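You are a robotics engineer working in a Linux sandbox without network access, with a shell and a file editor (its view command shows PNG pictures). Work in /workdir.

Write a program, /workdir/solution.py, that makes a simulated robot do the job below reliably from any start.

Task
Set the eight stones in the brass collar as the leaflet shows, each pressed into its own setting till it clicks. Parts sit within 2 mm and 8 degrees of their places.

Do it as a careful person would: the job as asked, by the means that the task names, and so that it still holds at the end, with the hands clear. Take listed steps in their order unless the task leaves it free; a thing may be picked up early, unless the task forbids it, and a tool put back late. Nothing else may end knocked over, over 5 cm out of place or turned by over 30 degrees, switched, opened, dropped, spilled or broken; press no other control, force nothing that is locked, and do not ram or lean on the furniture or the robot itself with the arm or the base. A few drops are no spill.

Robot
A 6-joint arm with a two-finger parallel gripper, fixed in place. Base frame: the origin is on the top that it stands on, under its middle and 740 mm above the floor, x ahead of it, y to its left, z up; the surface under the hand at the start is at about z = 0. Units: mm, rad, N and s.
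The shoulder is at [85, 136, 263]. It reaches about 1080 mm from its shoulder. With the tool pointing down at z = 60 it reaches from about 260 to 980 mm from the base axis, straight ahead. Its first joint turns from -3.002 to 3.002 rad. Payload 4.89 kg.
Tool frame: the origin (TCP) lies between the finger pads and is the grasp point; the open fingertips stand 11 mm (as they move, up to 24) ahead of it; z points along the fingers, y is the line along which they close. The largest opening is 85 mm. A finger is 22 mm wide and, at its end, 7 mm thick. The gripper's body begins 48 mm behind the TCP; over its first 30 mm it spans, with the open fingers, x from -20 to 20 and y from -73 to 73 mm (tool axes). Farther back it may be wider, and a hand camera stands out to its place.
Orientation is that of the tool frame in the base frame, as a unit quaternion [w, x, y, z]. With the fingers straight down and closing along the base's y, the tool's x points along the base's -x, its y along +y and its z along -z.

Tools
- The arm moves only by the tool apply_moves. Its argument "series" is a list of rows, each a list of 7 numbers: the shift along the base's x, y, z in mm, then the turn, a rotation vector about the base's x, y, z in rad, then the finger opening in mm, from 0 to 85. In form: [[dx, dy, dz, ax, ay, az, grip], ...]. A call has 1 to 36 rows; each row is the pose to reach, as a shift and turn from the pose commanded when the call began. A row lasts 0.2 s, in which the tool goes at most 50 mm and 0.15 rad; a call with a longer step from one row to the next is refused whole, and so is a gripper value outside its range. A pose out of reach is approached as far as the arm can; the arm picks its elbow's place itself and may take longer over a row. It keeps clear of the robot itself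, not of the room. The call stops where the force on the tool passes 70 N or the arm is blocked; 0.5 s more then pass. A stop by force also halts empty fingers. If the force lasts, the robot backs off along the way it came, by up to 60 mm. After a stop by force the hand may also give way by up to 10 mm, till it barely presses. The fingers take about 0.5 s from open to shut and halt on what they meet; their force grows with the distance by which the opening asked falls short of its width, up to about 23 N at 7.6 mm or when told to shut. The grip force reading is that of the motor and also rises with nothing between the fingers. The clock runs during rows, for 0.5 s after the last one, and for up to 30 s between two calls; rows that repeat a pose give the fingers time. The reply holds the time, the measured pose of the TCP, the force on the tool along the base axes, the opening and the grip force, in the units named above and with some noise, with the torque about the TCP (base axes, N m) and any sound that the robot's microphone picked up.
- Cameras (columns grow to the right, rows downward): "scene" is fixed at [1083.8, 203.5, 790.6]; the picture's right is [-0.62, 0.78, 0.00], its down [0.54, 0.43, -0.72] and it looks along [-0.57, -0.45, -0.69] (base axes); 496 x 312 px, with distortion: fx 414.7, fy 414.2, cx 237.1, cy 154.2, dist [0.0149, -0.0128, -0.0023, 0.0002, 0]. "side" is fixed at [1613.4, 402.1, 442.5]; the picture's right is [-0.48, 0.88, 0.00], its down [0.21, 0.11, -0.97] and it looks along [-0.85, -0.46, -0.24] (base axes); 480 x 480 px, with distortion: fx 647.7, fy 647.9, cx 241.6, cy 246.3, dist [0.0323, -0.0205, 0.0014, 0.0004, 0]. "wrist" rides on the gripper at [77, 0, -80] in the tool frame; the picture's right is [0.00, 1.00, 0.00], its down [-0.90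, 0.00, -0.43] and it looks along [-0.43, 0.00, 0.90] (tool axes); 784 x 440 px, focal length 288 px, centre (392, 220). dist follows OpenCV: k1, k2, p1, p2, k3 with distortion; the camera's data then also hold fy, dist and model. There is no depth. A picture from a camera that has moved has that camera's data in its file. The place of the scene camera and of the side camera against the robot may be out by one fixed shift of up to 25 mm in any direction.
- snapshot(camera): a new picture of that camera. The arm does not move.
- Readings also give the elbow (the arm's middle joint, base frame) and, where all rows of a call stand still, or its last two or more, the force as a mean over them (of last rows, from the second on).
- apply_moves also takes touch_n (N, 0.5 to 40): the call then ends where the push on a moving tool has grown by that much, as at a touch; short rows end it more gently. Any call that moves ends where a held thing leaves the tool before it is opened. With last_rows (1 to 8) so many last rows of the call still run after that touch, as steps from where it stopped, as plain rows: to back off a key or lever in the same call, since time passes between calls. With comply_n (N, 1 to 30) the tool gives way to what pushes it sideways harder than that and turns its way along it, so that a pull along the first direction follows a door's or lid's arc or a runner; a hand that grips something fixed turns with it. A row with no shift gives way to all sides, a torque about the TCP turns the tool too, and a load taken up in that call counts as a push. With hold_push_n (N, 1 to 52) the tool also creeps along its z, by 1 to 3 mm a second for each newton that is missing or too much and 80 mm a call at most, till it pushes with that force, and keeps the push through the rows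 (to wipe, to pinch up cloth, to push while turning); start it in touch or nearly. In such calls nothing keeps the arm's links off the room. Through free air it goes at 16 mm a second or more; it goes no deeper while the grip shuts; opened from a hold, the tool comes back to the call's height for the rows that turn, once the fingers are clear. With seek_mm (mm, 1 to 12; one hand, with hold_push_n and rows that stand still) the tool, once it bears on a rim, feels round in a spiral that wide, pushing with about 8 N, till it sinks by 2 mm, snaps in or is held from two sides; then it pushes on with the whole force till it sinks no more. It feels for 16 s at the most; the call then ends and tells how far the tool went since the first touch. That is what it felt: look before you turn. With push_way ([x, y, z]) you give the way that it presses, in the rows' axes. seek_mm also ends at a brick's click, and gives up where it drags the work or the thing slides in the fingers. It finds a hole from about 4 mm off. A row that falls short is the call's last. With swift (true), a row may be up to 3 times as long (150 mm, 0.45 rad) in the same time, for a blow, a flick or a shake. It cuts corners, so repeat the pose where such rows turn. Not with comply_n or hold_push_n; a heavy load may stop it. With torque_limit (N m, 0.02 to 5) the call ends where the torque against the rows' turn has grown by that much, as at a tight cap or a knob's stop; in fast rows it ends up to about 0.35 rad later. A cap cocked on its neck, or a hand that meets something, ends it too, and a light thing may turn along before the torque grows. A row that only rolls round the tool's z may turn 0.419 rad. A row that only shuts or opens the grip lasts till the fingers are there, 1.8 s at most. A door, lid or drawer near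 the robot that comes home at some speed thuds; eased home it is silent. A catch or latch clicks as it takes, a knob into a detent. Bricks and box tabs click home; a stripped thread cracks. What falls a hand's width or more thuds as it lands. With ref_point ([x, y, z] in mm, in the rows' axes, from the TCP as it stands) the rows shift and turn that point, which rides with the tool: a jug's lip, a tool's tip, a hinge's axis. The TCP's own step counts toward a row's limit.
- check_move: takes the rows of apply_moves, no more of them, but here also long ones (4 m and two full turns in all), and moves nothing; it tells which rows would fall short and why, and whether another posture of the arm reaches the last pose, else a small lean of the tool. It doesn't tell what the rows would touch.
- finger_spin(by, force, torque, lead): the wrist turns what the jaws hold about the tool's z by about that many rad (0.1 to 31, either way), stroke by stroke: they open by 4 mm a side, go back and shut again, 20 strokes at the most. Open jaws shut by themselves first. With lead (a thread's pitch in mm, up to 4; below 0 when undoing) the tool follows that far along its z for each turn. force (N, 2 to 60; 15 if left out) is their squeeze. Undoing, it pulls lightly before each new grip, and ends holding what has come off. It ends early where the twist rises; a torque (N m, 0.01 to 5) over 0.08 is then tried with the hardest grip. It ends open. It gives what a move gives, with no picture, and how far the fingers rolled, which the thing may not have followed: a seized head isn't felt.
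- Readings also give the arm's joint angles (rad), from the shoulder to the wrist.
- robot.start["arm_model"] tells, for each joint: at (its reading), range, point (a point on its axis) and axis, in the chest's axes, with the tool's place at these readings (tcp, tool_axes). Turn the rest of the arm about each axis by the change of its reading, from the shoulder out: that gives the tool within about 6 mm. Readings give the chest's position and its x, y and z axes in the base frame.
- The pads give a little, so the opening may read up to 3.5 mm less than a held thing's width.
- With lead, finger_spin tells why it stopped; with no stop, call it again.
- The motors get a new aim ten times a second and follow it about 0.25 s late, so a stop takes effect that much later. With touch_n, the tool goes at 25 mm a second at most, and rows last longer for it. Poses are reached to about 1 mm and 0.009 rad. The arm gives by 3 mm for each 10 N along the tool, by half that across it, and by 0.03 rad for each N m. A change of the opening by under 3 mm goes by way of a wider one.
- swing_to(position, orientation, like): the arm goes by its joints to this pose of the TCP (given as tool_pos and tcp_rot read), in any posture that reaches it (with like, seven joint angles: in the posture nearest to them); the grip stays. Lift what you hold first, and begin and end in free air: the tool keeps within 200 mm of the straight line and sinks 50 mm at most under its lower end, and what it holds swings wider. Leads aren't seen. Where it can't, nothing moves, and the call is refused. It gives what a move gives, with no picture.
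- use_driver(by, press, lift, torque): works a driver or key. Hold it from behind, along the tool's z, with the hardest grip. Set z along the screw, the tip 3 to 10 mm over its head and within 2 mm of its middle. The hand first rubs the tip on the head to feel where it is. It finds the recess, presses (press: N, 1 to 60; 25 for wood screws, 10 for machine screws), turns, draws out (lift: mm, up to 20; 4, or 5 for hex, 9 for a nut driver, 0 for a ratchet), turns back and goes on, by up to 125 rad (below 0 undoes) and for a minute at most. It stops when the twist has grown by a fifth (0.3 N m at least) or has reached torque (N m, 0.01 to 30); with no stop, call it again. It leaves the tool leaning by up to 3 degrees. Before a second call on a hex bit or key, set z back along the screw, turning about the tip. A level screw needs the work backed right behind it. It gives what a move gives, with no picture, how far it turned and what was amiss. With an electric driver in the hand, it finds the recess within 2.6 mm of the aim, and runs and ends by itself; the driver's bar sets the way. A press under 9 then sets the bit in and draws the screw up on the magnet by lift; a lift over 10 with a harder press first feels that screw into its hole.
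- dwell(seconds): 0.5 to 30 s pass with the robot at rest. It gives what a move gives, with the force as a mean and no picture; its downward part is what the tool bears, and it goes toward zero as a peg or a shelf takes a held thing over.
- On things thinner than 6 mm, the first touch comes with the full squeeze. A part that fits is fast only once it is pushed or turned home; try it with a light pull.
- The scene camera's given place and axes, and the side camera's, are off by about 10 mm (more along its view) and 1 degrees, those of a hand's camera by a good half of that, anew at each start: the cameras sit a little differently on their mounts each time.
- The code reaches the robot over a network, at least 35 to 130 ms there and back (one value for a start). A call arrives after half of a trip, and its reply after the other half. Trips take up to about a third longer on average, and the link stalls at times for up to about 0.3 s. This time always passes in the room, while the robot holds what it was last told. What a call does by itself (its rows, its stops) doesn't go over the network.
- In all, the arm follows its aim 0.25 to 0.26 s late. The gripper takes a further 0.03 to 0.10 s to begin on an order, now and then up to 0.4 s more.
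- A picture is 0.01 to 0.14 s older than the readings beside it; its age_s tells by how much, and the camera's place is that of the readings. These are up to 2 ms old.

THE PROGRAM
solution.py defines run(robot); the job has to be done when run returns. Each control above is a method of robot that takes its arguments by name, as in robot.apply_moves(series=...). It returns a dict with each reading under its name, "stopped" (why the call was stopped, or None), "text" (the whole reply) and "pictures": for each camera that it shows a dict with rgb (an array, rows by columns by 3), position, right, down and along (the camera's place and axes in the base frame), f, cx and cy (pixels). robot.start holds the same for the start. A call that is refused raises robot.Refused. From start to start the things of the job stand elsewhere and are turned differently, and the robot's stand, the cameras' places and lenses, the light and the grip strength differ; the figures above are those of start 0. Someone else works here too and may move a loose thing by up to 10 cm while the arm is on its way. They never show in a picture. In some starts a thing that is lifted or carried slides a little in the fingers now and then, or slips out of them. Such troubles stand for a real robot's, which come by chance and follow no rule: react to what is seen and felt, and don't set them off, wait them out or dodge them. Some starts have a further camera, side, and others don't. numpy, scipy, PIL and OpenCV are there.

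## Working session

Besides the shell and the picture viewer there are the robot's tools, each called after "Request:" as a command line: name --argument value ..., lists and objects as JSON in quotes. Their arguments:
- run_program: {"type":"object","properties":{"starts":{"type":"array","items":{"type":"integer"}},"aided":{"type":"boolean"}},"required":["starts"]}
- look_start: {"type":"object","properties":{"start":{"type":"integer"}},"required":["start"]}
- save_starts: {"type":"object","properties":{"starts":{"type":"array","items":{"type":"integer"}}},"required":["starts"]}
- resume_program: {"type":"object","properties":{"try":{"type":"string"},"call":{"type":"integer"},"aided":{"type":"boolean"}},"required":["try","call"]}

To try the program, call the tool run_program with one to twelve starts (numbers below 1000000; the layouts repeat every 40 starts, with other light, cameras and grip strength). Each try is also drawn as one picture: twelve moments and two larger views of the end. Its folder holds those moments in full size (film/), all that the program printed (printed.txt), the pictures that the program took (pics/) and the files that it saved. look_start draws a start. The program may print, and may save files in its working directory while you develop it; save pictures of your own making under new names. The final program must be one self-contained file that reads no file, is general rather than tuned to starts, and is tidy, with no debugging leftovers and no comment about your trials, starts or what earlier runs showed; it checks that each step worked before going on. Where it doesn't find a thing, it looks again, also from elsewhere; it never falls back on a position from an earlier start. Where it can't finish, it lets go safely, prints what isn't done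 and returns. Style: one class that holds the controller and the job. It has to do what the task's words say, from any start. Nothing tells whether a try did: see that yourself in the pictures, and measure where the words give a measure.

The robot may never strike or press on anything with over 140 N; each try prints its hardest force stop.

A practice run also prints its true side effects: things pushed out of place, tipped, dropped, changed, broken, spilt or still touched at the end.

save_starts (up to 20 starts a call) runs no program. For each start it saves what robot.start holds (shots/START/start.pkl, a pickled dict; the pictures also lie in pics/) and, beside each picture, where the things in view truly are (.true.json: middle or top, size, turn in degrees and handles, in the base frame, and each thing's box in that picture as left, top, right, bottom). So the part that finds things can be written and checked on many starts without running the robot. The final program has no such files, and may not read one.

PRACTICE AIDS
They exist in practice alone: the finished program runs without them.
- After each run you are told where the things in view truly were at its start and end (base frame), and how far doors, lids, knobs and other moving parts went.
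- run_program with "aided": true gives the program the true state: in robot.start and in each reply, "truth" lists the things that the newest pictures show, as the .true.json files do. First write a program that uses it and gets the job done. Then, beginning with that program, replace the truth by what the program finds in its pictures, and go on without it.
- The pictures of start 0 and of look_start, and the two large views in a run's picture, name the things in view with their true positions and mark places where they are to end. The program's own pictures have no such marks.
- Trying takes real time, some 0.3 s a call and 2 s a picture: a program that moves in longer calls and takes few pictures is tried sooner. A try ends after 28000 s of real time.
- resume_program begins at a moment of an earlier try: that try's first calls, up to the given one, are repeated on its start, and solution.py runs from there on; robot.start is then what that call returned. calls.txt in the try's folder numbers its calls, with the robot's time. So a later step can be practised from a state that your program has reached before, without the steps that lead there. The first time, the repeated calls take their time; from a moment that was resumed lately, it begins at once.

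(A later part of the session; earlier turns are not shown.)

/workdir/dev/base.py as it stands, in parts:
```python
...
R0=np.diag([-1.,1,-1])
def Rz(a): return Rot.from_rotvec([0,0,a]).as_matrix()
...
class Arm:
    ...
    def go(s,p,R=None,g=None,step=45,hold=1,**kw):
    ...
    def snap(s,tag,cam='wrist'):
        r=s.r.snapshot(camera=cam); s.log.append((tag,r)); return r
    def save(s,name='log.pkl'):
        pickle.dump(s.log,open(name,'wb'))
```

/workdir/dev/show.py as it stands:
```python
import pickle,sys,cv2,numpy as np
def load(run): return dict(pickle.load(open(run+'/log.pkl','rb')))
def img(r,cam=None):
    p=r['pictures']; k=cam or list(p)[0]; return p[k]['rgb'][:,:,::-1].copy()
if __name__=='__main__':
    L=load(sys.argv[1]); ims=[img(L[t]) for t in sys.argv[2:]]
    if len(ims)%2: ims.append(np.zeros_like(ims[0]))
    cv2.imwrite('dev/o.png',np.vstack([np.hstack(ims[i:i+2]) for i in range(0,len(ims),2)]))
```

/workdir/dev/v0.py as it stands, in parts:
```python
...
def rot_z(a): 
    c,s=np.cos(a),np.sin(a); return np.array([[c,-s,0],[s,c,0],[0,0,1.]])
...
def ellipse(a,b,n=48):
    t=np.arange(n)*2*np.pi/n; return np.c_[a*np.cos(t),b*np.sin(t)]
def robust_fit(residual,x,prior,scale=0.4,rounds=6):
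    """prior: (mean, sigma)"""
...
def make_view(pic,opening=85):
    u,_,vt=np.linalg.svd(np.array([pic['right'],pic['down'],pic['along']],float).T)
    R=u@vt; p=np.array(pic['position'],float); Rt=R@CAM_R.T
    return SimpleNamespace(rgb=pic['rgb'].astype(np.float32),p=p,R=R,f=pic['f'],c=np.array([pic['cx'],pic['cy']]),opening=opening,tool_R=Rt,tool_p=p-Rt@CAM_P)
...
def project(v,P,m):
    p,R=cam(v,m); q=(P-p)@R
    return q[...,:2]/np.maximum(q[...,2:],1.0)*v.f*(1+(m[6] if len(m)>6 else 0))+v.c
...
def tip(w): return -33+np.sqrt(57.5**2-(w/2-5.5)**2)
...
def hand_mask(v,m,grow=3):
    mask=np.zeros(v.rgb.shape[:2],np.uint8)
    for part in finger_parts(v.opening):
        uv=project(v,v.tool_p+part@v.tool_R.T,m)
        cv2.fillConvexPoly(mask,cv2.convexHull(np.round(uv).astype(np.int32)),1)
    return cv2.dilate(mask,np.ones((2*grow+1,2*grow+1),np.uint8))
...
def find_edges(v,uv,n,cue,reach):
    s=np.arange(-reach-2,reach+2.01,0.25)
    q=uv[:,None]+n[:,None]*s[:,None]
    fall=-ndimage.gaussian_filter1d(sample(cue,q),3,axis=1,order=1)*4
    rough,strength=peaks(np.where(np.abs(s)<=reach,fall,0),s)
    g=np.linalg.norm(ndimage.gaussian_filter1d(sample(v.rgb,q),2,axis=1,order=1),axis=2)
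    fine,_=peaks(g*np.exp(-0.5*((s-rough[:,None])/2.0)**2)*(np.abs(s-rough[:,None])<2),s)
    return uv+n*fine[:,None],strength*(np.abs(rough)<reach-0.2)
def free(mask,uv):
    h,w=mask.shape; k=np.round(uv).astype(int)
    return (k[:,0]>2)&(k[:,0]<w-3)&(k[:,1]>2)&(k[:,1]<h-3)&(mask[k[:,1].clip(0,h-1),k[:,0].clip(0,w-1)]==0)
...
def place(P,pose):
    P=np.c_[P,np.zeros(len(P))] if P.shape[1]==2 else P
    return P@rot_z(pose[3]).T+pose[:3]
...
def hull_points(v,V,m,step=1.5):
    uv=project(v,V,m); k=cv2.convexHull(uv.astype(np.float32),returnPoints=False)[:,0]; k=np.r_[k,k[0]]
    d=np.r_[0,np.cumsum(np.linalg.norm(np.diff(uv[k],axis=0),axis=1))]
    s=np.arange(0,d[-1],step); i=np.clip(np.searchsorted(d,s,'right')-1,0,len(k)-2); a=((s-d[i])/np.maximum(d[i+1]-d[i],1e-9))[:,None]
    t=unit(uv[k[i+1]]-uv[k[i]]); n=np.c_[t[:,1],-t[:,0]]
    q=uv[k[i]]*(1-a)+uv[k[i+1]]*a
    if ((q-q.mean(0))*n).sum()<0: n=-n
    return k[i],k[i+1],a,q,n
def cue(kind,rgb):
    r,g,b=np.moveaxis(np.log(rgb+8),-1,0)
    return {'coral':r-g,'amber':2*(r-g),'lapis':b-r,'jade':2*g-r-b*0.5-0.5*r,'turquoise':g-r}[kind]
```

View /workdir/dev/o.png

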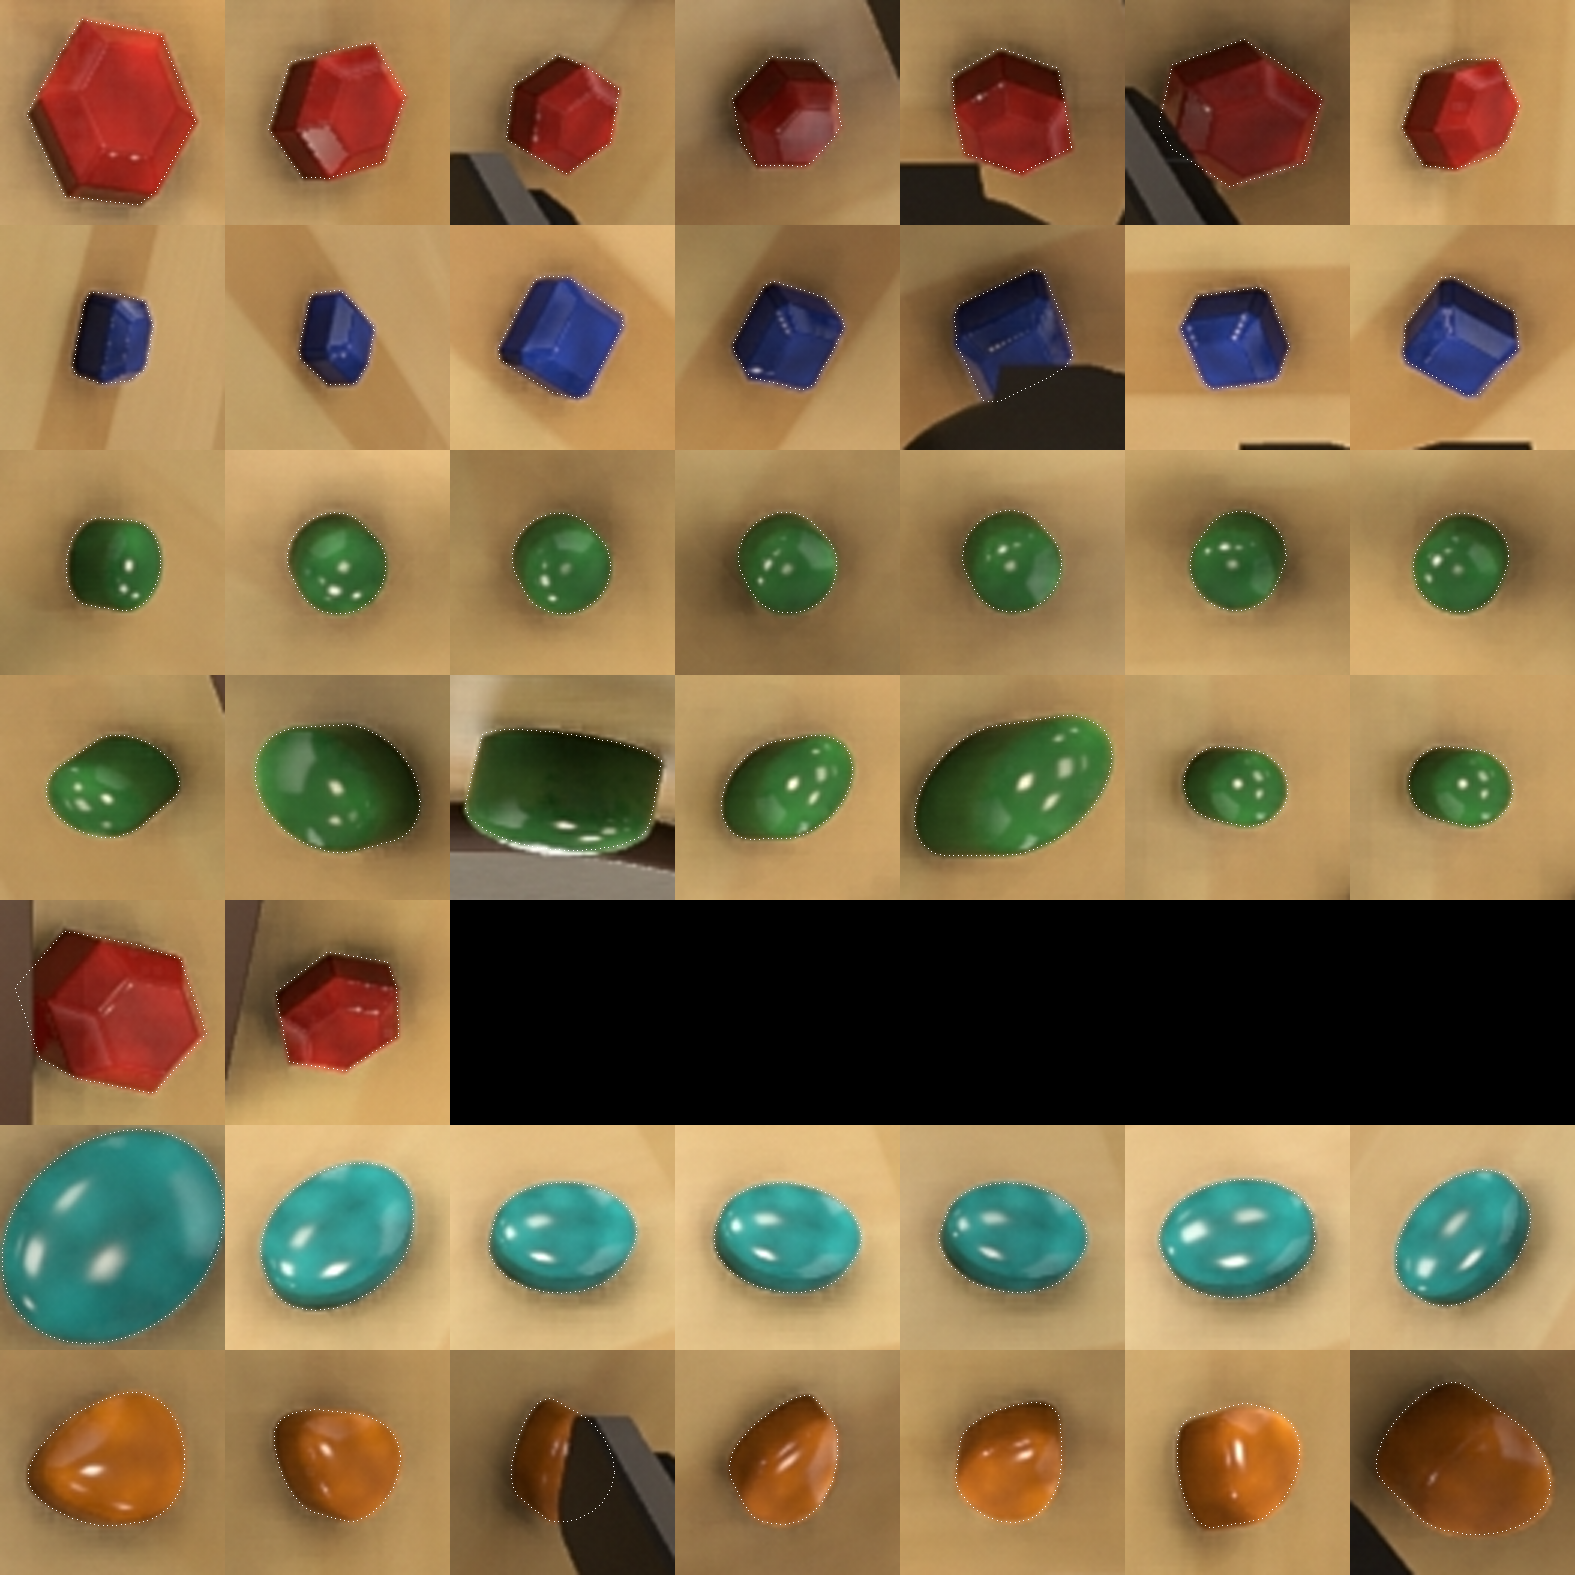

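```bash
cd /workdir/dev; for g in 1.6 2.2; do sed -i "s/gaussian_filter1d(sample(v.rgb,q)[^,]*,2/gaussian_filter1d(sample(v.rgb,q).clip(0)**$g,2/" v0.py; grep -n "clip(0)" v0.py; python3 ba1.py | cut -c1-220 | grep -v "^  *-\?[0-9]\.[0-9]* " | head -7; python3 st1.py | cut -c1-100; done
```

```text
70:    g=np.linalg.norm(ndimage.gaussian_filter1d(sample(v.rgb,q).clip(0)**1.6,2,axis=1,order=1),axis=2)
[   2.2317    0.6655   -1.9861    0.0027   -0.0019   -0.0026   -0.0005  450.0074 -302.059    16.5359   -0.0001] 0.20460378092299802
  sd [0.0422 0.0439 0.1316 0.0003 0.0002 0.0003 0.0007 0.0199 0.0189 0.0653 0.0003]
   387 -0.03 0.2;   248 0.04 0.26;   355 -0.07 0.27;   386 0.12 0.22;   385 0.01 0.21;   326 0.2 0.27;   367 -0.02 0.26;   366 0.19 0.3;   393 0.05 0.23;   394 -0.03 0.12;   394 -0.02 0.13;   385 -0.05 0.16;   336 0.04 0
[  -0.1954    0.8767  -14.8502   -0.0008    0.0063    0.0005    0.0002  457.4864 -249.1926   16.8774   -0.7871] 0.21557414964566513
  sd [0.1203 0.0893 0.2002 0.0004 0.0006 0.0011 0.0011 0.0222 0.0194 0.0615 0.0012]
   392 -0.12 0.18;   392 -0.0 0.16;   393 -0.03 0.21;   394 -0.02 0.17;   394 0.03 0.26;   394 0.02 0.21;   394 0.0 0.15;   267 -0.0 0.34;   145 0.12 0.6;   339 0.19 0.33;   357 0.14 0.31;
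[ 0.1   0.16 -0.01  0.05 -0.1   0.03 -0.01 -0.11 -0.05 -0.11 -0.07 -0.12  0.1   0.05  0.02  0.01 -0.01 -0.03  0.11  0.06 -0.1   0.03  0.22  0.17 -0.03  0.04  0.03 -0.06 -0.08 -0.15 -0.26 -0.35 -0.33
coral 17 [507.94 -66.1    1.17] -40.8 [11.78  7.92  0.6  12.39  1.    0.17] 0.258 [0.02 0.03 0.11 0.
lapis 22 [618.57 -99.25   1.1 ] 97.2 [ 9.75  7.92  0.61 12.24  1.77] 0.218 [0.02 0.02 0.05 0.   0.02
jade 22 [ 651.65 -185.75    0.88] -3.4 [ 8.81  8.38 12.57  0.9 ] 0.243 [0.02 0.02 0.05 0.03 0.02 0.1
jade 10 [ 595.57 -190.56    0.66] -3.6 [ 8.81  8.7  12.79  1.16] 0.242 [0.03 0.02 0.05 0.04 0.02 0.1
coral 2 [ 580.26 -392.34    0.56] 49.3 [11.78  8.05  0.6  13.  ] 0.275 [0.14 0.12 0.24 0.01 0.07 0.2
turquoise 9 [ 760.44 -551.05    0.41] 123.2 [14.78 19.81  8.32 12.97  0.86] 0.141 [0.02 0.02 0.12 0.
amber 8 [432.06 -21.41   1.34] 2.1 [10.45 13.77 -0.31  0.02  8.4  12.82  1.33] 0.216 [0.04 0.08 0.1 
70:    g=np.linalg.norm(ndimage.gaussian_filter1d(sample(v.rgb,q).clip(0)**2.2,2,axis=1,order=1),axis=2)
[   2.2067    0.6759   -2.0304    0.0026   -0.0017   -0.0026   -0.001   450.017  -302.0669   16.5587   -0.0001] 0.21577163480596773
  sd [0.0425 0.0447 0.133  0.0003 0.0002 0.0003 0.0007 0.0201 0.0194 0.0664 0.0003]
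   386 0.04 0.21;   248 0.11 0.29;   355 -0.02 0.27;   386 0.2 0.26;   383 0.08 0.22;   326 0.24 0.3;   367 0.05 0.28;   366 0.24 0.31;   393 0.12 0.23;   394 0.04 0.14;   394 0.05 0.13;   385 0.03 0.15;   336 0.12 0.18;
[  -0.2425    0.8199  -14.6768   -0.0011    0.0066    0.0003   -0.0016  457.5111 -249.1693   16.8649   -0.7868] 0.21916401672113012
  sd [0.12   0.0896 0.2014 0.0004 0.0006 0.0011 0.0011 0.0223 0.0195 0.0614 0.0012]
   392 -0.06 0.16;   392 0.07 0.17;   393 0.02 0.2;   394 0.02 0.18;   393 0.09 0.27;   394 0.08 0.24;   394 0.07 0.16;   272 0.08 0.32;   148 0.16 0.62;   338 0.22 0.36;   357 0.18 0.35;
[ 0.01 -0.01 -0.1  -0.07 -0.2  -0.05 -0.12 -0.18 -0.17 -0.18 -0.16 -0.18  0.05 -0.01 -0.06 -0.06 -0.12 -0.06  0.07  0.02 -0.13 -0.01  0.17  0.12 -0.09  0.01 -0.03 -0.11 -0.13 -0.17 -0.32 -0.38 -0.39
coral 17 [507.93 -66.12   1.12] -40.8 [11.85  7.94  0.61 12.4   0.99  0.56] 0.267 [0.02 0.03 0.09 0.
lapis 22 [618.58 -99.25   1.03] 97.2 [ 9.78  8.11  0.61 12.38  1.73] 0.223 [0.02 0.02 0.06 0.   0.02
jade 22 [ 651.68 -185.76    0.92] -0.6 [ 8.87  8.36 12.66  0.9 ] 0.228 [0.02 0.02 0.05 0.03 0.03 0.1
jade 10 [ 595.56 -190.56    0.79] -4.6 [ 8.85  8.74 12.71  1.14] 0.239 [0.03 0.02 0.05 0.04 0.02 0.1
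coral 2 [ 580.35 -392.36    0.6 ] 49.2 [11.83  7.97  0.6  13.  ] 0.232 [0.12 0.11 0.2  0.01 0.06 0.2
turquoise 9 [ 760.47 -551.08    0.31] 123.2 [14.84 19.89  8.4  13.    0.8 ] 0.138 [0.02 0.02 0.12 0.
amber 8 [431.98 -21.41   1.33] 2.2 [10.44 13.79 -0.31  0.01  8.53 12.87  1.22] 0.261 [0.05 0.09 0.11
```

```bash
cd /workdir; sed -i "s/clip(0)\*\*2.2/clip(0)**1.8/" dev/v0.py; cat >> dev/v0.py <<'E'
def solid(O,rings): return np.vstack([np.c_[O*s,np.full(len(O),z)] for s,z in rings])
DOME=[(1,0),(1,8.4)]+[(np.cos(t),8.4+4.3*np.sin(t)) for t in np.radians([20,40,55,70,82])]
CROWN=[(1,0),(1,8),(0.6,12.4)]
hexa=np.array([[np.cos(a),np.sin(a)] for a in np.arange(6)*np.pi/3])/np.cos(np.pi/6)
def sq(a,c): return np.array([[a,a-c],[a-c,a],[c-a,a],[-a,a-c],[-a,c-a],[c-a,-a],[a-c,-a],[a,c-a]])@rot_z(np.pi/4)[:2,:2].T
def drop(a,b,k):
    t=np.arange(48)*2*np.pi/48; return np.c_[a*np.cos(t)*(1-k*np.sin(t)),b*np.sin(t)]
SOL={'coral':solid(hexa*11.8,CROWN),'lapis':solid(sq(9.77,1.75),CROWN),'jade':solid(ellipse(8.82,8.82),DOME),'turquoise':solid(ellipse(14.8,19.83),DOME),'amber':solid(drop(10.42,13.8,.31),DOME)}
def fit_stone(kind,views,m,pose,sig=(5,5,0.01,1),reaches=(6,3,2)):
    x0=x=np.array(pose,float); U=[(v,hand_mask(v,m,2),cue(kind,v.rgb)) for v in views]
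    for reach in reaches:
        M=[]
        for v,mask,c in U:
            i,j,a,q,n=hull_points(v,place(SOL[kind],x),m); e,s=find_edges(v,q,n,c,reach); ok=free(mask,q)&(s>0.05)
            M.append((SOL[kind][i[ok]]*(1-a[ok])+SOL[kind][j[ok]]*a[ok],e[ok],n[ok]))
        f=lambda x:np.concatenate([((project(v,place(P,x),m)-e)*n).sum(1) for (v,_,_),(P,e,n) in zip(U,M)])
        x,r,H=robust_fit(f,x,(x0,np.array(sig,float)),scale=0.3)
    return x,len(r),np.median(abs(r))
E
cat dev/base.py dev/v0.py > solution.py; cat >> solution.py <<'E'
np.set_printoptions(suppress=True,linewidth=200,precision=2)
def run(robot):
    a=Arm(robot); m=np.array([2.22,.67,-2.0,.0027,-.0018,-.0026])
    def look(tag):
        r=a.snap(tag); r['opening']=a.last['opening']; v=make_view(r['pictures']['wrist'],a.last['opening']); return v
    def rep(tag,r=None):
        r=r or a.last
        print(tag,'t',r['t'],'err',np.array(r['tool_pos'])-a.p,'pos',r['tool_pos'],'F',r['force'],r.get('mean force'),'T',r['torque'],'op',r['opening'],r['grip_force'],r['stopped'],{k:v for k,v in r.items() if k not in KEYS})
    KEYS=set(a.go([520,-100,150]).keys())
    P=np.array([540,-100,60.])
    for d in [(0,0,0),(0,0,20),(0,0,5),(5,0,0),(-5,0,0),(0,5,0),(0,-5,0),(0,0,3),(2,0,0),(30,0,0),(0,30,0),(-30,-30,30)]:
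        a.go(P+d,hold=0); a.go(P,hold=0); rep(f'from {d}')
        r=robot.dwell(seconds=1.0); rep('   dwell',r)
    for g in (0,30):
        a.go([540,-100,35],g=g,hold=3)
        a.go([540,-100,18],step=1,touch_n=4,hold=0); rep(f'touch {g}'); print(a.last['text'])
        rep('dwell',robot.dwell(seconds=0.6))
        a.go([540,-100,40])
    # jade
    R=Rz(np.radians(0))@R0
    a.go([595,-191,70],R,g=34); v=look('j0')
    x,n,e=fit_stone('jade',[v],m,[595,-191,0.6,0]); print(x,n,e)
    a.go([x[0],x[1],45]); a.go([x[0],x[1],tip(18)+5.3],step=10); rep('down'); v=look('j1'); print(fit_stone('jade',[v],m,x), v.tool_p)
    a.go(a.p,g=0,hold=3); rep('shut'); v=look('j2'); x2,n,e=fit_stone('jade',[v],m,x); print(x2,n,e,v.tool_p)
    held=v.tool_R.T@(x2[:3]-v.tool_p); print('held',held)
    a.go(a.p+[0,0,40]); rep('lift')
    R=Rz(np.radians(100))@R0
    goal=np.array([450+75.3,-302-18.8,16.5])
    a.go(goal-R@held+[0,0,25],R); a.go(goal-R@held+[0,0,8]); rep('hover')
    for i in range(3):
        v=look('h%d'%i); s=v.tool_p+v.tool_R@held; x3,n,e=fit_stone('jade',[v],m,np.r_[s,0]); print('pred',s,'seen',x3,n,e,'off',x3[:2]-goal[:2])
        d=np.r_[goal[:2]-x3[:2],0]
        if np.linalg.norm(d)<0.25 or i==2: break
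        q=a.p+d; a.go(q+[0,0,4],hold=0); a.go(q,hold=0); rep('corr')
    for i in range(14):
        a.go(a.p-[0,0,1.2],hold=1); rep('press')
        if a.last['force'][2]>35 or a.last['stopped']: break
    print(a.last['text']); look('p')
    a.go(a.p,g=24,hold=2); rep('open'); a.go(a.p+[0,0,40]); rep('up'); a.go(a.p,g=85,hold=3); v=look('after'); print(fit_stone('jade',[v],m,np.r_[goal,0]))
    a.save()
E
```

```text
(no output)
```

Request:
run_program --starts '[0]' --aided true

```text
start 0: the program ran to its end; ended at 87 s after 81 calls; force stops 0; side effects: none; picture: runs/008_start0/film.png
truly, at the start (base frame, mm): oval turquoise stone middle [658.0, -93.0, 7.0], turned -54.0 degrees; teardrop amber stone middle [182.0, -47.0, 7.0], turned 96.0 degrees; six-sided coral stone middle [316.0, -388.0, 7.0], turned -125.0 degrees; six-sided coral stone middle [580.0, -393.0, 7.0], turned 49.0 degrees; square lapis stone middle [886.0, -267.0, 7.0], turned 119.0 degrees; square lapis stone middle [254.0, -439.0, 7.0], turned -51.0 degrees; round jade stone middle [595.0, -191.0, 7.0], turned -114.0 degrees; round jade stone middle [257.0, -114.0, 11.0], turned -144.0 degrees; stone tray middle [228.0, -162.0, 5.0], turned 159.0 degrees; brass collar middle [450.0, -302.0, 17.0], turned 180.0 degrees
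truly, at the end (base frame, mm): oval turquoise stone middle [658.0, -93.0, 7.0], turned -54.0 degrees; teardrop amber stone middle [182.0, -47.0, 7.0], turned 96.0 degrees; six-sided coral stone middle [316.0, -388.0, 7.0], turned -125.0 degrees; six-sided coral stone middle [580.0, -393.0, 7.0], turned 49.0 degrees; square lapis stone middle [886.0, -267.0, 7.0], turned 119.0 degrees; square lapis stone middle [254.0, -439.0, 7.0], turned -51.0 degrees; round jade stone middle [662.0, -162.0, 7.0], turned -115.0 degrees; round jade stone middle [257.0, -114.0, 11.0], turned -144.0 degrees; brass collar middle [451.0, -303.0, 17.0], turned -180.0 degrees; stone tray middle [710.0, -290.0, 5.0], turned -180.0 degrees; leaflet middle [361.0, -603.0, 133.0], turned -175.0 degrees; stone tray middle [228.0, -162.0, 5.0], turned 159.0 degrees
0 18.2 None {}
press t 70.2 err [-0.81 -0.86 -0.05] pos [521.4, -319.5, 50.8] F [0.0, -0.3, 0.8] None T [0.02, 0.01, -0.03] op 0.0 18.6 None {}
press t 71.2 err [-1.01 -0.76  0.35] pos [521.2, -319.4, 50.0] F [0.7, 0.2, 0.9] None T [0.0, 0.01, -0.02] op 0.0 18.6 None {}
press t 72.2 err [-0.71 -0.46  0.65] pos [521.5, -319.1, 49.1] F [-0.3, 0.7, -0.2] None T [0.01, -0.01, -0.02] op 0.0 18.3 None {}
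press t 73.1 err [-0.11 -1.46  0.25] pos [522.1, -320.1, 47.5] F [-0.8, 0.2, -0.2] None T [0.0, 0.0, 0.03] op 0.0 18.5 None {}
press t 74.1 err [ 0.79 -0.96 -0.15] pos [523.0, -319.6, 45.9] F [-1.0, 0.8, -0.9] None T [-0.02, -0.02, 0.03] op 0.0 18.6 None {}
press t 75.1 err [ 0.09 -1.56 -0.65] pos [522.3, -320.2, 44.2] F [0.3, 0.5, -0.5] None T [-0.01, 0.01, 0.02] op 0.0 17.9 None {}
press t 76.1 err [-0.31 -1.06  0.55] pos [521.9, -319.7, 44.2] F [0.7, -0.8, 3.0] None T [-0.02, -0.03, 0.01] op 0.0 12.7 None {}
press t 77.0 err [-0.31 -1.06  1.65] pos [521.9, -319.7, 44.1] F [0.2, 0.2, 4.6] None T [0.06, 0.01, -0.01] op 0.0 12.9 None {}
press t 78.0 err [-0.31 -1.06  2.85] pos [521.9, -319.7, 44.1] F [-1.4, 1.7, 8.5] None T [0.03, 0.01, 0.0] op 0.0 13.2 None {}
press t 79.0 err [-0.31 -1.06  4.05] pos [521.9, -319.7, 44.1] F [-0.8, 1.7, 11.2] None T [0.04, 0.06, 0.01] op 0.0 12.8 None {}
press t 80.0 err [-0.21 -1.06  5.25] pos [522.0, -319.7, 44.1] F [-5.8, 1.3, 16.2] None T [0.05, 0.18, 0.03] op 0.0 12.8 None {}
press t 81.0 err [ 0.59 -1.96  6.35] pos [522.8, -320.6, 44.0] F [-3.0, 3.3, 18.2] None T [0.13, 0.09, 0.02] op 0.0 13.0 None {}
press t 82.0 err [ 0.49 -1.96  7.55] pos [522.7, -320.6, 44.0] F [-1.4, 2.3, 20.1] None T [0.09, 0.12, 0.05] op 0.0 13.1 None {}
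t: 82.0
tool_pos: [522.7, -320.6, 44.0]
tcp_rot: [0.001, 0.766, -0.643, -0.001]
force: [-1.4, 2.3, 20.1]
torque: [0.09, 0.12, 0.05]
opening: 0.0
grip_force: 13.1
joint angles: [-0.845, 0.588, 0.0, 1.983, 2.571, 1.574, -2.59]
elbow: [220.0, -172.1, 615.8]
joints allow a turn about the tool's z of: [5.585, -0.349]
chest position: [-0.2, -0.1, 263.1]
chest axes: [[1.0, 0.0, 0.0004], [0.0, 1.0, -0.0002], [-0.0004, 0.0002, 1.0]]
open t 84.4 err [ 0.49 -1.86  7.75] pos [522.7, -320.5, 44.2] F [-0.4, 0.3, 0.2] [-0.25, 0.26, 0.67] T [0.01, -0.01, 0.01] op 24.3 0.0 None {'mean force': [-0.25, 0.26, 0.67]}
up t 85.4 err [-1.31 -2.66 -0.95] pos [520.9, -321.3, 75.5] F [-0.3, 0.3, -0.9] None T [0.01, -0.03, 0.0] op 24.3 0.0 None {}
(array([ 526.  , -323.95,   16.5 ,   -0.42]), 51, np.float64(0.32470792643328))
```

```bash
cd /workdir; d=$(ls -d runs/* | tail -1); echo $d; cat $d/printed.txt | cut -c1-330
```

```text
runs/008_start0
from (0, 0, 0) t 3.7 err [ 0.9 -0.2 -0.1] pos [540.9, -100.2, 59.9] F [0.9, -0.2, -0.8] [0.02, -0.06, 0.02] T [0.01, 0.02, 0.01] op 85.2 0.0 None {'mean force': [0.02, -0.06, 0.02]}
   dwell t 5.3 err [ 0.9 -0.2 -0.2] pos [540.9, -100.2, 59.8] F [-0.8, -0.7, 0.0] [-0.01, 0.02, 0.03] T [-0.02, -0.01, 0.0] op 85.2 0.0 None {'mean force': [-0.01, 0.02, 0.03]}
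from (0, 0, 20) t 6.9 err [ 1.   0.6 -1.1] pos [541.0, -99.4, 58.9] F [0.2, 0.1, 0.3] None T [0.02, -0.07, 0.0] op 85.2 0.0 None {}
   dwell t 8.4 err [ 1.   0.5 -0.9] pos [541.0, -99.5, 59.1] F [0.5, -0.2, -0.2] [0.26, -0.01, 0.02] T [-0.01, 0.03, -0.02] op 85.2 0.0 None {'mean force': [0.26, -0.01, 0.02]}
from (0, 0, 5) t 10.0 err [ 0.2  0.  -0.9] pos [540.2, -100.0, 59.1] F [-0.6, 0.1, 0.2] None T [0.01, 0.01, -0.02] op 85.2 0.1 None {}
   dwell t 11.6 err [ 0.2  0.  -0.9] pos [540.2, -100.0, 59.1] F [0.6, -0.4, 0.3] [-0.12, 0.09, 0.08] T [-0.05, 0.01, 0.0] op 85.2 0.0 None {'mean force': [-0.12, 0.09, 0.08]}
from (5, 0, 0) t 13.2 err [ 0.6  0.  -0.6] pos [540.6, -100.0, 59.4] F [-1.1, 0.6, 0.5] None T [0.01, -0.02, 0.02] op 85.2 0.0 None {}
   dwell t 14.7 err [ 0.7  0.1 -0.7] pos [540.7, -99.9, 59.3] F [0.5, 0.9, 0.7] [0.16, 0.15, 0.05] T [0.02, 0.03, 0.02] op 85.2 0.0 None {'mean force': [0.16, 0.15, 0.05]}
from (-5, 0, 0) t 16.3 err [-0.2  0.5 -0.7] pos [539.8, -99.5, 59.3] F [-0.5, -0.1, 0.5] None T [0.0, -0.04, 0.02] op 85.2 0.0 None {}
   dwell t 17.9 err [-0.1  0.4 -0.7] pos [539.9, -99.6, 59.3] F [-0.1, -0.3, -0.2] [0.05, 0.02, -0.01] T [0.01, 0.0, 0.0] op 85.2 0.1 None {'mean force': [0.05, 0.02, -0.01]}
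from (0, 5, 0) t 19.4 err [-1.1 -0.3 -0.9] pos [538.9, -100.3, 59.1] F [0.5, -0.5, 0.4] None T [-0.01, 0.03, 0.02] op 85.2 0.2 None {}
   dwell t 21.1 err [-1.1 -0.2 -0.9] pos [538.9, -100.2, 59.1] F [-0.3, 0.2, -0.6] [0.19, -0.18, 0.15] T [0.0, 0.02, -0.02] op 85.2 0.1 None {'mean force': [0.19, -0.18, 0.15]}
from (0, -5, 0) t 22.7 err [-0.1  0.6  0.7] pos [539.9, -99.4, 60.7] F [-0.6, 0.4, -0.4] None T [0.05, 0.02, 0.02] op 85.2 0.1 None {}
   dwell t 24.3 err [-0.1  0.6  0.7] pos [539.9, -99.4, 60.7] F [0.1, -0.3, -0.2] [0.21, -0.11, -0.09] T [-0.01, -0.03, 0.04] op 85.2 0.1 None {'mean force': [0.21, -0.11, -0.09]}
from (0, 0, 3) t 25.8 err [0.2 1.  0.4] pos [540.2, -99.0, 60.4] F [-0.3, 0.0, 0.8] None T [0.01, 0.0, 0.02] op 85.2 0.0 None {}
   dwell t 27.4 err [0.2 1.  0.4] pos [540.2, -99.0, 60.4] F [0.2, 0.2, -0.1] [-0.06, -0.35, 0.07] T [0.0, 0.02, 0.01] op 85.2 0.0 None {'mean force': [-0.06, -0.35, 0.07]}
from (2, 0, 0) t 29.0 err [0.2 0.2 0.5] pos [540.2, -99.8, 60.5] F [0.1, 0.5, 0.0] None T [-0.02, -0.02, -0.01] op 85.2 0.0 None {}
   dwell t 30.5 err [0.2 0.3 0.5] pos [540.2, -99.7, 60.5] F [-0.6, 0.2, -0.3] [-0.01, -0.13, -0.1] T [0.04, -0.01, -0.01] op 85.2 0.0 None {'mean force': [-0.01, -0.13, -0.1]}
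from (30, 0, 0) t 32.1 err [-0.6 -0.9  0.9] pos [539.4, -100.9, 60.9] F [0.4, 0.1, -0.2] None T [-0.01, -0.03, -0.05] op 85.2 0.1 None {}
   dwell t 33.6 err [-0.8 -0.7  0.8] pos [539.2, -100.7, 60.8] F [-0.5, -0.2, 0.3] [-0.08, -0.08, 0.13] T [0.01, -0.01, -0.01] op 85.2 0.0 None {'mean force': [-0.08, -0.08, 0.13]}
from (0, 30, 0) t 35.2 err [-0.3  0.7 -0.1] pos [539.7, -99.3, 59.9] F [-0.7, -0.5, 0.7] None T [0.02, -0.02, 0.04] op 85.2 0.0 None {}
   dwell t 36.8 err [-0.2  1.  -0.1] pos [539.8, -99.0, 59.9] F [0.6, -0.5, 0.4] [0.03, -0.12, -0.11] T [-0.05, 0.01, -0.03] op 85.2 0.0 None {'mean force': [0.03, -0.12, -0.11]}
from (-30, -30, 30) t 38.7 err [-1.6 -0.4 -2.7] pos [538.4, -100.4, 57.3] F [-0.7, -0.8, 0.7] None T [-0.03, -0.01, 0.01] op 85.2 0.1 None {}
   dwell t 40.3 err [-1.9 -0.5 -2.6] pos [538.1, -100.5, 57.4] F [0.4, -0.2, 0.7] [0.23, 0.0, -0.08] T [0.0, -0.04, -0.03] op 85.2 0.1 None {'mean force': [0.23, 0.0, -0.08]}
touch 0 t 45.0 err [0. 0. 0.] pos [540.0, -100.0, 23.8] F [1.0, 0.1, 0.4] None T [0.02, -0.01, 0.04] op 0.0 17.4 stopped in row 13: the force on the tool changed by as much as was asked; the commanded pose now lies on the row's line, as far along as the tool got {'stopped in row 13': "the force on the tool changed by as much as 
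t: 45.0
tool_pos: [540.0, -100.0, 23.8]
tcp_rot: [-0.002, 0.0, 1.0, 0.001]
force: [1.0, 0.1, 0.4]
torque: [0.02, -0.01, 0.04]
opening: 0.0
grip_force: 17.4
joint angles: [-0.482, 0.541, 0.0, 2.197, 2.735, 1.571, -0.482]
elbow: [255.0, -94.5, 627.2]
joints allow a turn about the tool's z of: [3.491, -2.443]
chest position: [-0.1, -0.1, 263.1]
chest axes: [[1.0, 0.0, 0.0], [0.0, 1.0, 0.0], [0.0, 0.0, 1.0]]
stopped in row 13: the force on the tool changed by as much as was asked; the commanded pose now lies on the row's line, as far along as the tool got
dwell t 46.1 err [0. 0. 0.] pos [540.0, -100.0, 23.8] F [0.2, 0.4, 0.2] [-0.16, -0.04, 0.14] T [-0.02, -0.01, 0.01] op 0.0 17.8 None {'mean force': [-0.16, -0.04, 0.14]}
touch 30 t 51.9 err [0. 0. 0.] pos [540.3, -99.3, 23.4] F [-1.1, 0.5, -0.1] None T [-0.01, -0.01, -0.01] op 30.2 0.0 stopped in row 14: the force on the tool changed by as much as was asked; the commanded pose now lies on the row's line, as far along as the tool got {'stopped in row 14': "the force on the tool changed by as much
t: 51.9
tool_pos: [540.3, -99.3, 23.4]
tcp_rot: [-0.001, 0.0, 1.0, 0.0]
force: [-1.1, 0.5, -0.1]
torque: [-0.01, -0.01, -0.01]
opening: 30.2
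grip_force: 0.0
joint angles: [-0.48, 0.543, 0.0, 2.199, 2.74, 1.571, -0.48]
elbow: [258.1, -95.3, 628.4]
joints allow a turn about the tool's z of: [3.491, -2.443]
chest position: [-0.1, -0.1, 263.1]
chest axes: [[1.0, 0.0, 0.0], [0.0, 1.0, 0.0], [0.0, 0.0, 1.0]]
stopped in row 14: the force on the tool changed by as much as was asked; the commanded pose now lies on the row's line, as far along as the tool got
dwell t 53.0 err [0. 0. 0.] pos [540.3, -99.3, 23.4] F [-0.5, -0.1, -0.2] [-0.15, 0.12, 0.36] T [0.01, -0.01, 0.02] op 30.2 0.0 None {'mean force': [-0.15, 0.12, 0.36]}
numpy/_core/fromnumeric.py:3860: RuntimeWarning: Mean of empty slice.
  return _methods._mean(a, axis=axis, dtype=dtype,
numpy/_core/_methods.py:144: RuntimeWarning: invalid value encountered in scalar divide
  ret = ret.dtype.type(ret / rcount)
[ 595.  -191.     0.6    0. ] 0 nan
down t 57.7 err [ 1.3   0.7  -0.19] pos [596.3, -190.3, 29.5] F [-0.1, -0.6, -0.6] None T [0.01, -0.02, 0.01] op 34.3 0.0 None {}
(array([ 595. , -191. ,    0.6,    0. ]), 0, np.float64(nan)) [ 596.44 -189.7    29.45]
shut t 59.4 err [ 1.3   0.7  -0.19] pos [596.3, -190.3, 29.5] F [0.8, 0.0, -0.2] [0.03, -0.09, 0.05] T [0.01, -0.01, 0.03] op 0.0 18.8 None {'mean force': [0.03, -0.09, 0.05]}
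[ 595.  -191.     0.6    0. ] 0 nan [ 596.44 -189.7    29.35]
held [ 1.39 -1.3  28.75]
lift t 60.5 err [ 1.3  -0.7  -1.99] pos [596.3, -191.7, 67.7] F [0.4, 0.2, -0.4] None T [-0.01, 0.04, 0.01] op 0.0 18.5 None {}
hover t 64.8 err [-1.98  1.26 -0.65] pos [521.8, -318.4, 52.6] F [0.3, 0.7, -0.7] None T [0.0, -0.04, -0.02] op 0.0 18.2 None {}
pred [ 523.48 -319.04   24.08] seen [ 523.48 -319.04   24.08    0.  ] 0 nan off [-1.82  1.76]
corr t 66.5 err [-0.9  -0.37 -0.25] pos [524.7, -321.8, 53.0] F [0.5, 0.0, -0.1] None T [0.01, 0.0, 0.03] op 0.0 18.6 None {}
pred [ 526.18 -322.33   24.48] seen [ 528.69 -323.59   24.48    0.22] 15 0.5419788150429048 off [ 3.39 -2.79]
corr t 68.1 err [-1.61 -0.06 -0.25] pos [520.6, -318.7, 53.0] F [0.3, -0.5, 0.4] None T [0.0, 0.03, 0.01] op 0.0 18.7 None {}
pred [ 521.72 -319.16   24.26] seen [ 522.89 -319.84   24.26   -0.01] 3 0.050190625472499806 off [-2.41  0.96]
press t 69.2 err [-0.81 -0.86 -0.15] pos [521.4, -319.5, 51.9] F [-1.1, 0.2, -0.4] None T [-0.02, 0.0, 0.0] op 0.0 18.2 None {}
press t 70.2 err [-0.81 -0.86 -0.05] pos [521.4, -319.5, 50.8] F [0.0, -0.3, 0.8] None T [0.02, 0.01, -0.03] op 0.0 18.6 None {}
press t 71.2 err [-1.01 -0.76  0.35] pos [521.2, -319.4, 50.0] F [0.7, 0.2, 0.9] None T [0.0, 0.01, -0.02] op 0.0 18.6 None {}
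press t 72.2 err [-0.71 -0.46  0.65] pos [521.5, -319.1, 49.1] F [-0.3, 0.7, -0.2] None T [0.01, -0.01, -0.02] op 0.0 18.3 None {}
press t 73.1 err [-0.11 -1.46  0.25] pos [522.1, -320.1, 47.5] F [-0.8, 0.2, -0.2] None T [0.0, 0.0, 0.03] op 0.0 18.5 None {}
press t 74.1 err [ 0.79 -0.96 -0.15] pos [523.0, -319.6, 45.9] F [-1.0, 0.8, -0.9] None T [-0.02, -0.02, 0.03] op 0.0 18.6 None {}
press t 75.1 err [ 0.09 -1.56 -0.65] pos [522.3, -320.2, 44.2] F [0.3, 0.5, -0.5] None T [-0.01, 0.01, 0.02] op 0.0 17.9 None {}
press t 76.1 err [-0.31 -1.06  0.55] pos [521.9, -319.7, 44.2] F [0.7, -0.8, 3.0] None T [-0.02, -0.03, 0.01] op 0.0 12.7 None {}
press t 77.0 err [-0.31 -1.06  1.65] pos [521.9, -319.7, 44.1] F [0.2, 0.2, 4.6] None T [0.06, 0.01, -0.01] op 0.0 12.9 None {}
press t 78.0 err [-0.31 -1.06  2.85] pos [521.9, -319.7, 44.1] F [-1.4, 1.7, 8.5] None T [0.03, 0.01, 0.0] op 0.0 13.2 None {}
press t 79.0 err [-0.31 -1.06  4.05] pos [521.9, -319.7, 44.1] F [-0.8, 1.7, 11.2] None T [0.04, 0.06, 0.01] op 0.0 12.8 None {}
press t 80.0 err [-0.21 -1.06  5.25] pos [522.0, -319.7, 44.1] F [-5.8, 1.3, 16.2] None T [0.05, 0.18, 0.03] op 0.0 12.8 None {}
press t 81.0 err [ 0.59 -1.96  6.35] pos [522.8, -320.6, 44.0] F [-3.0, 3.3, 18.2] None T [0.13, 0.09, 0.02] op 0.0 13.0 None {}
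press t 82.0 err [ 0.49 -1.96  7.55] pos [522.7, -320.6, 44.0] F [-1.4, 2.3, 20.1] None T [0.09, 0.12, 0.05] op 0.0 13.1 None {}
t: 82.0
tool_pos: [522.7, -320.6, 44.0]
tcp_rot: [0.001, 0.766, -0.643, -0.001]
force: [-1.4, 2.3, 20.1]
torque: [0.09, 0.12, 0.05]
opening: 0.0
grip_force: 13.1
joint angles: [-0.845, 0.588, 0.0, 1.983, 2.571, 1.574, -2.59]
elbow: [220.0, -172.1, 615.8]
joints allow a turn about the tool's z of: [5.585, -0.349]
chest position: [-0.2, -0.1, 263.1]
chest axes: [[1.0, 0.0, 0.0004], [0.0, 1.0, -0.0002], [-0.0004, 0.0002, 1.0]]
open t 84.4 err [ 0.49 -1.86  7.75] pos [522.7, -320.5, 44.2] F [-0.4, 0.3, 0.2] [-0.25, 0.26, 0.67] T [0.01, -0.01, 0.01] op 24.3 0.0 None {'mean force': [-0.25, 0.26, 0.67]}
up t 85.4 err [-1.31 -2.66 -0.95] pos [520.9, -321.3, 75.5] F [-0.3, 0.3, -0.9] None T [0.01, -0.03, 0.0] op 24.3 0.0 None {}
(array([ 526.  , -323.95,   16.5 ,   -0.42]), 51, np.float64(0.32470792643328))
```

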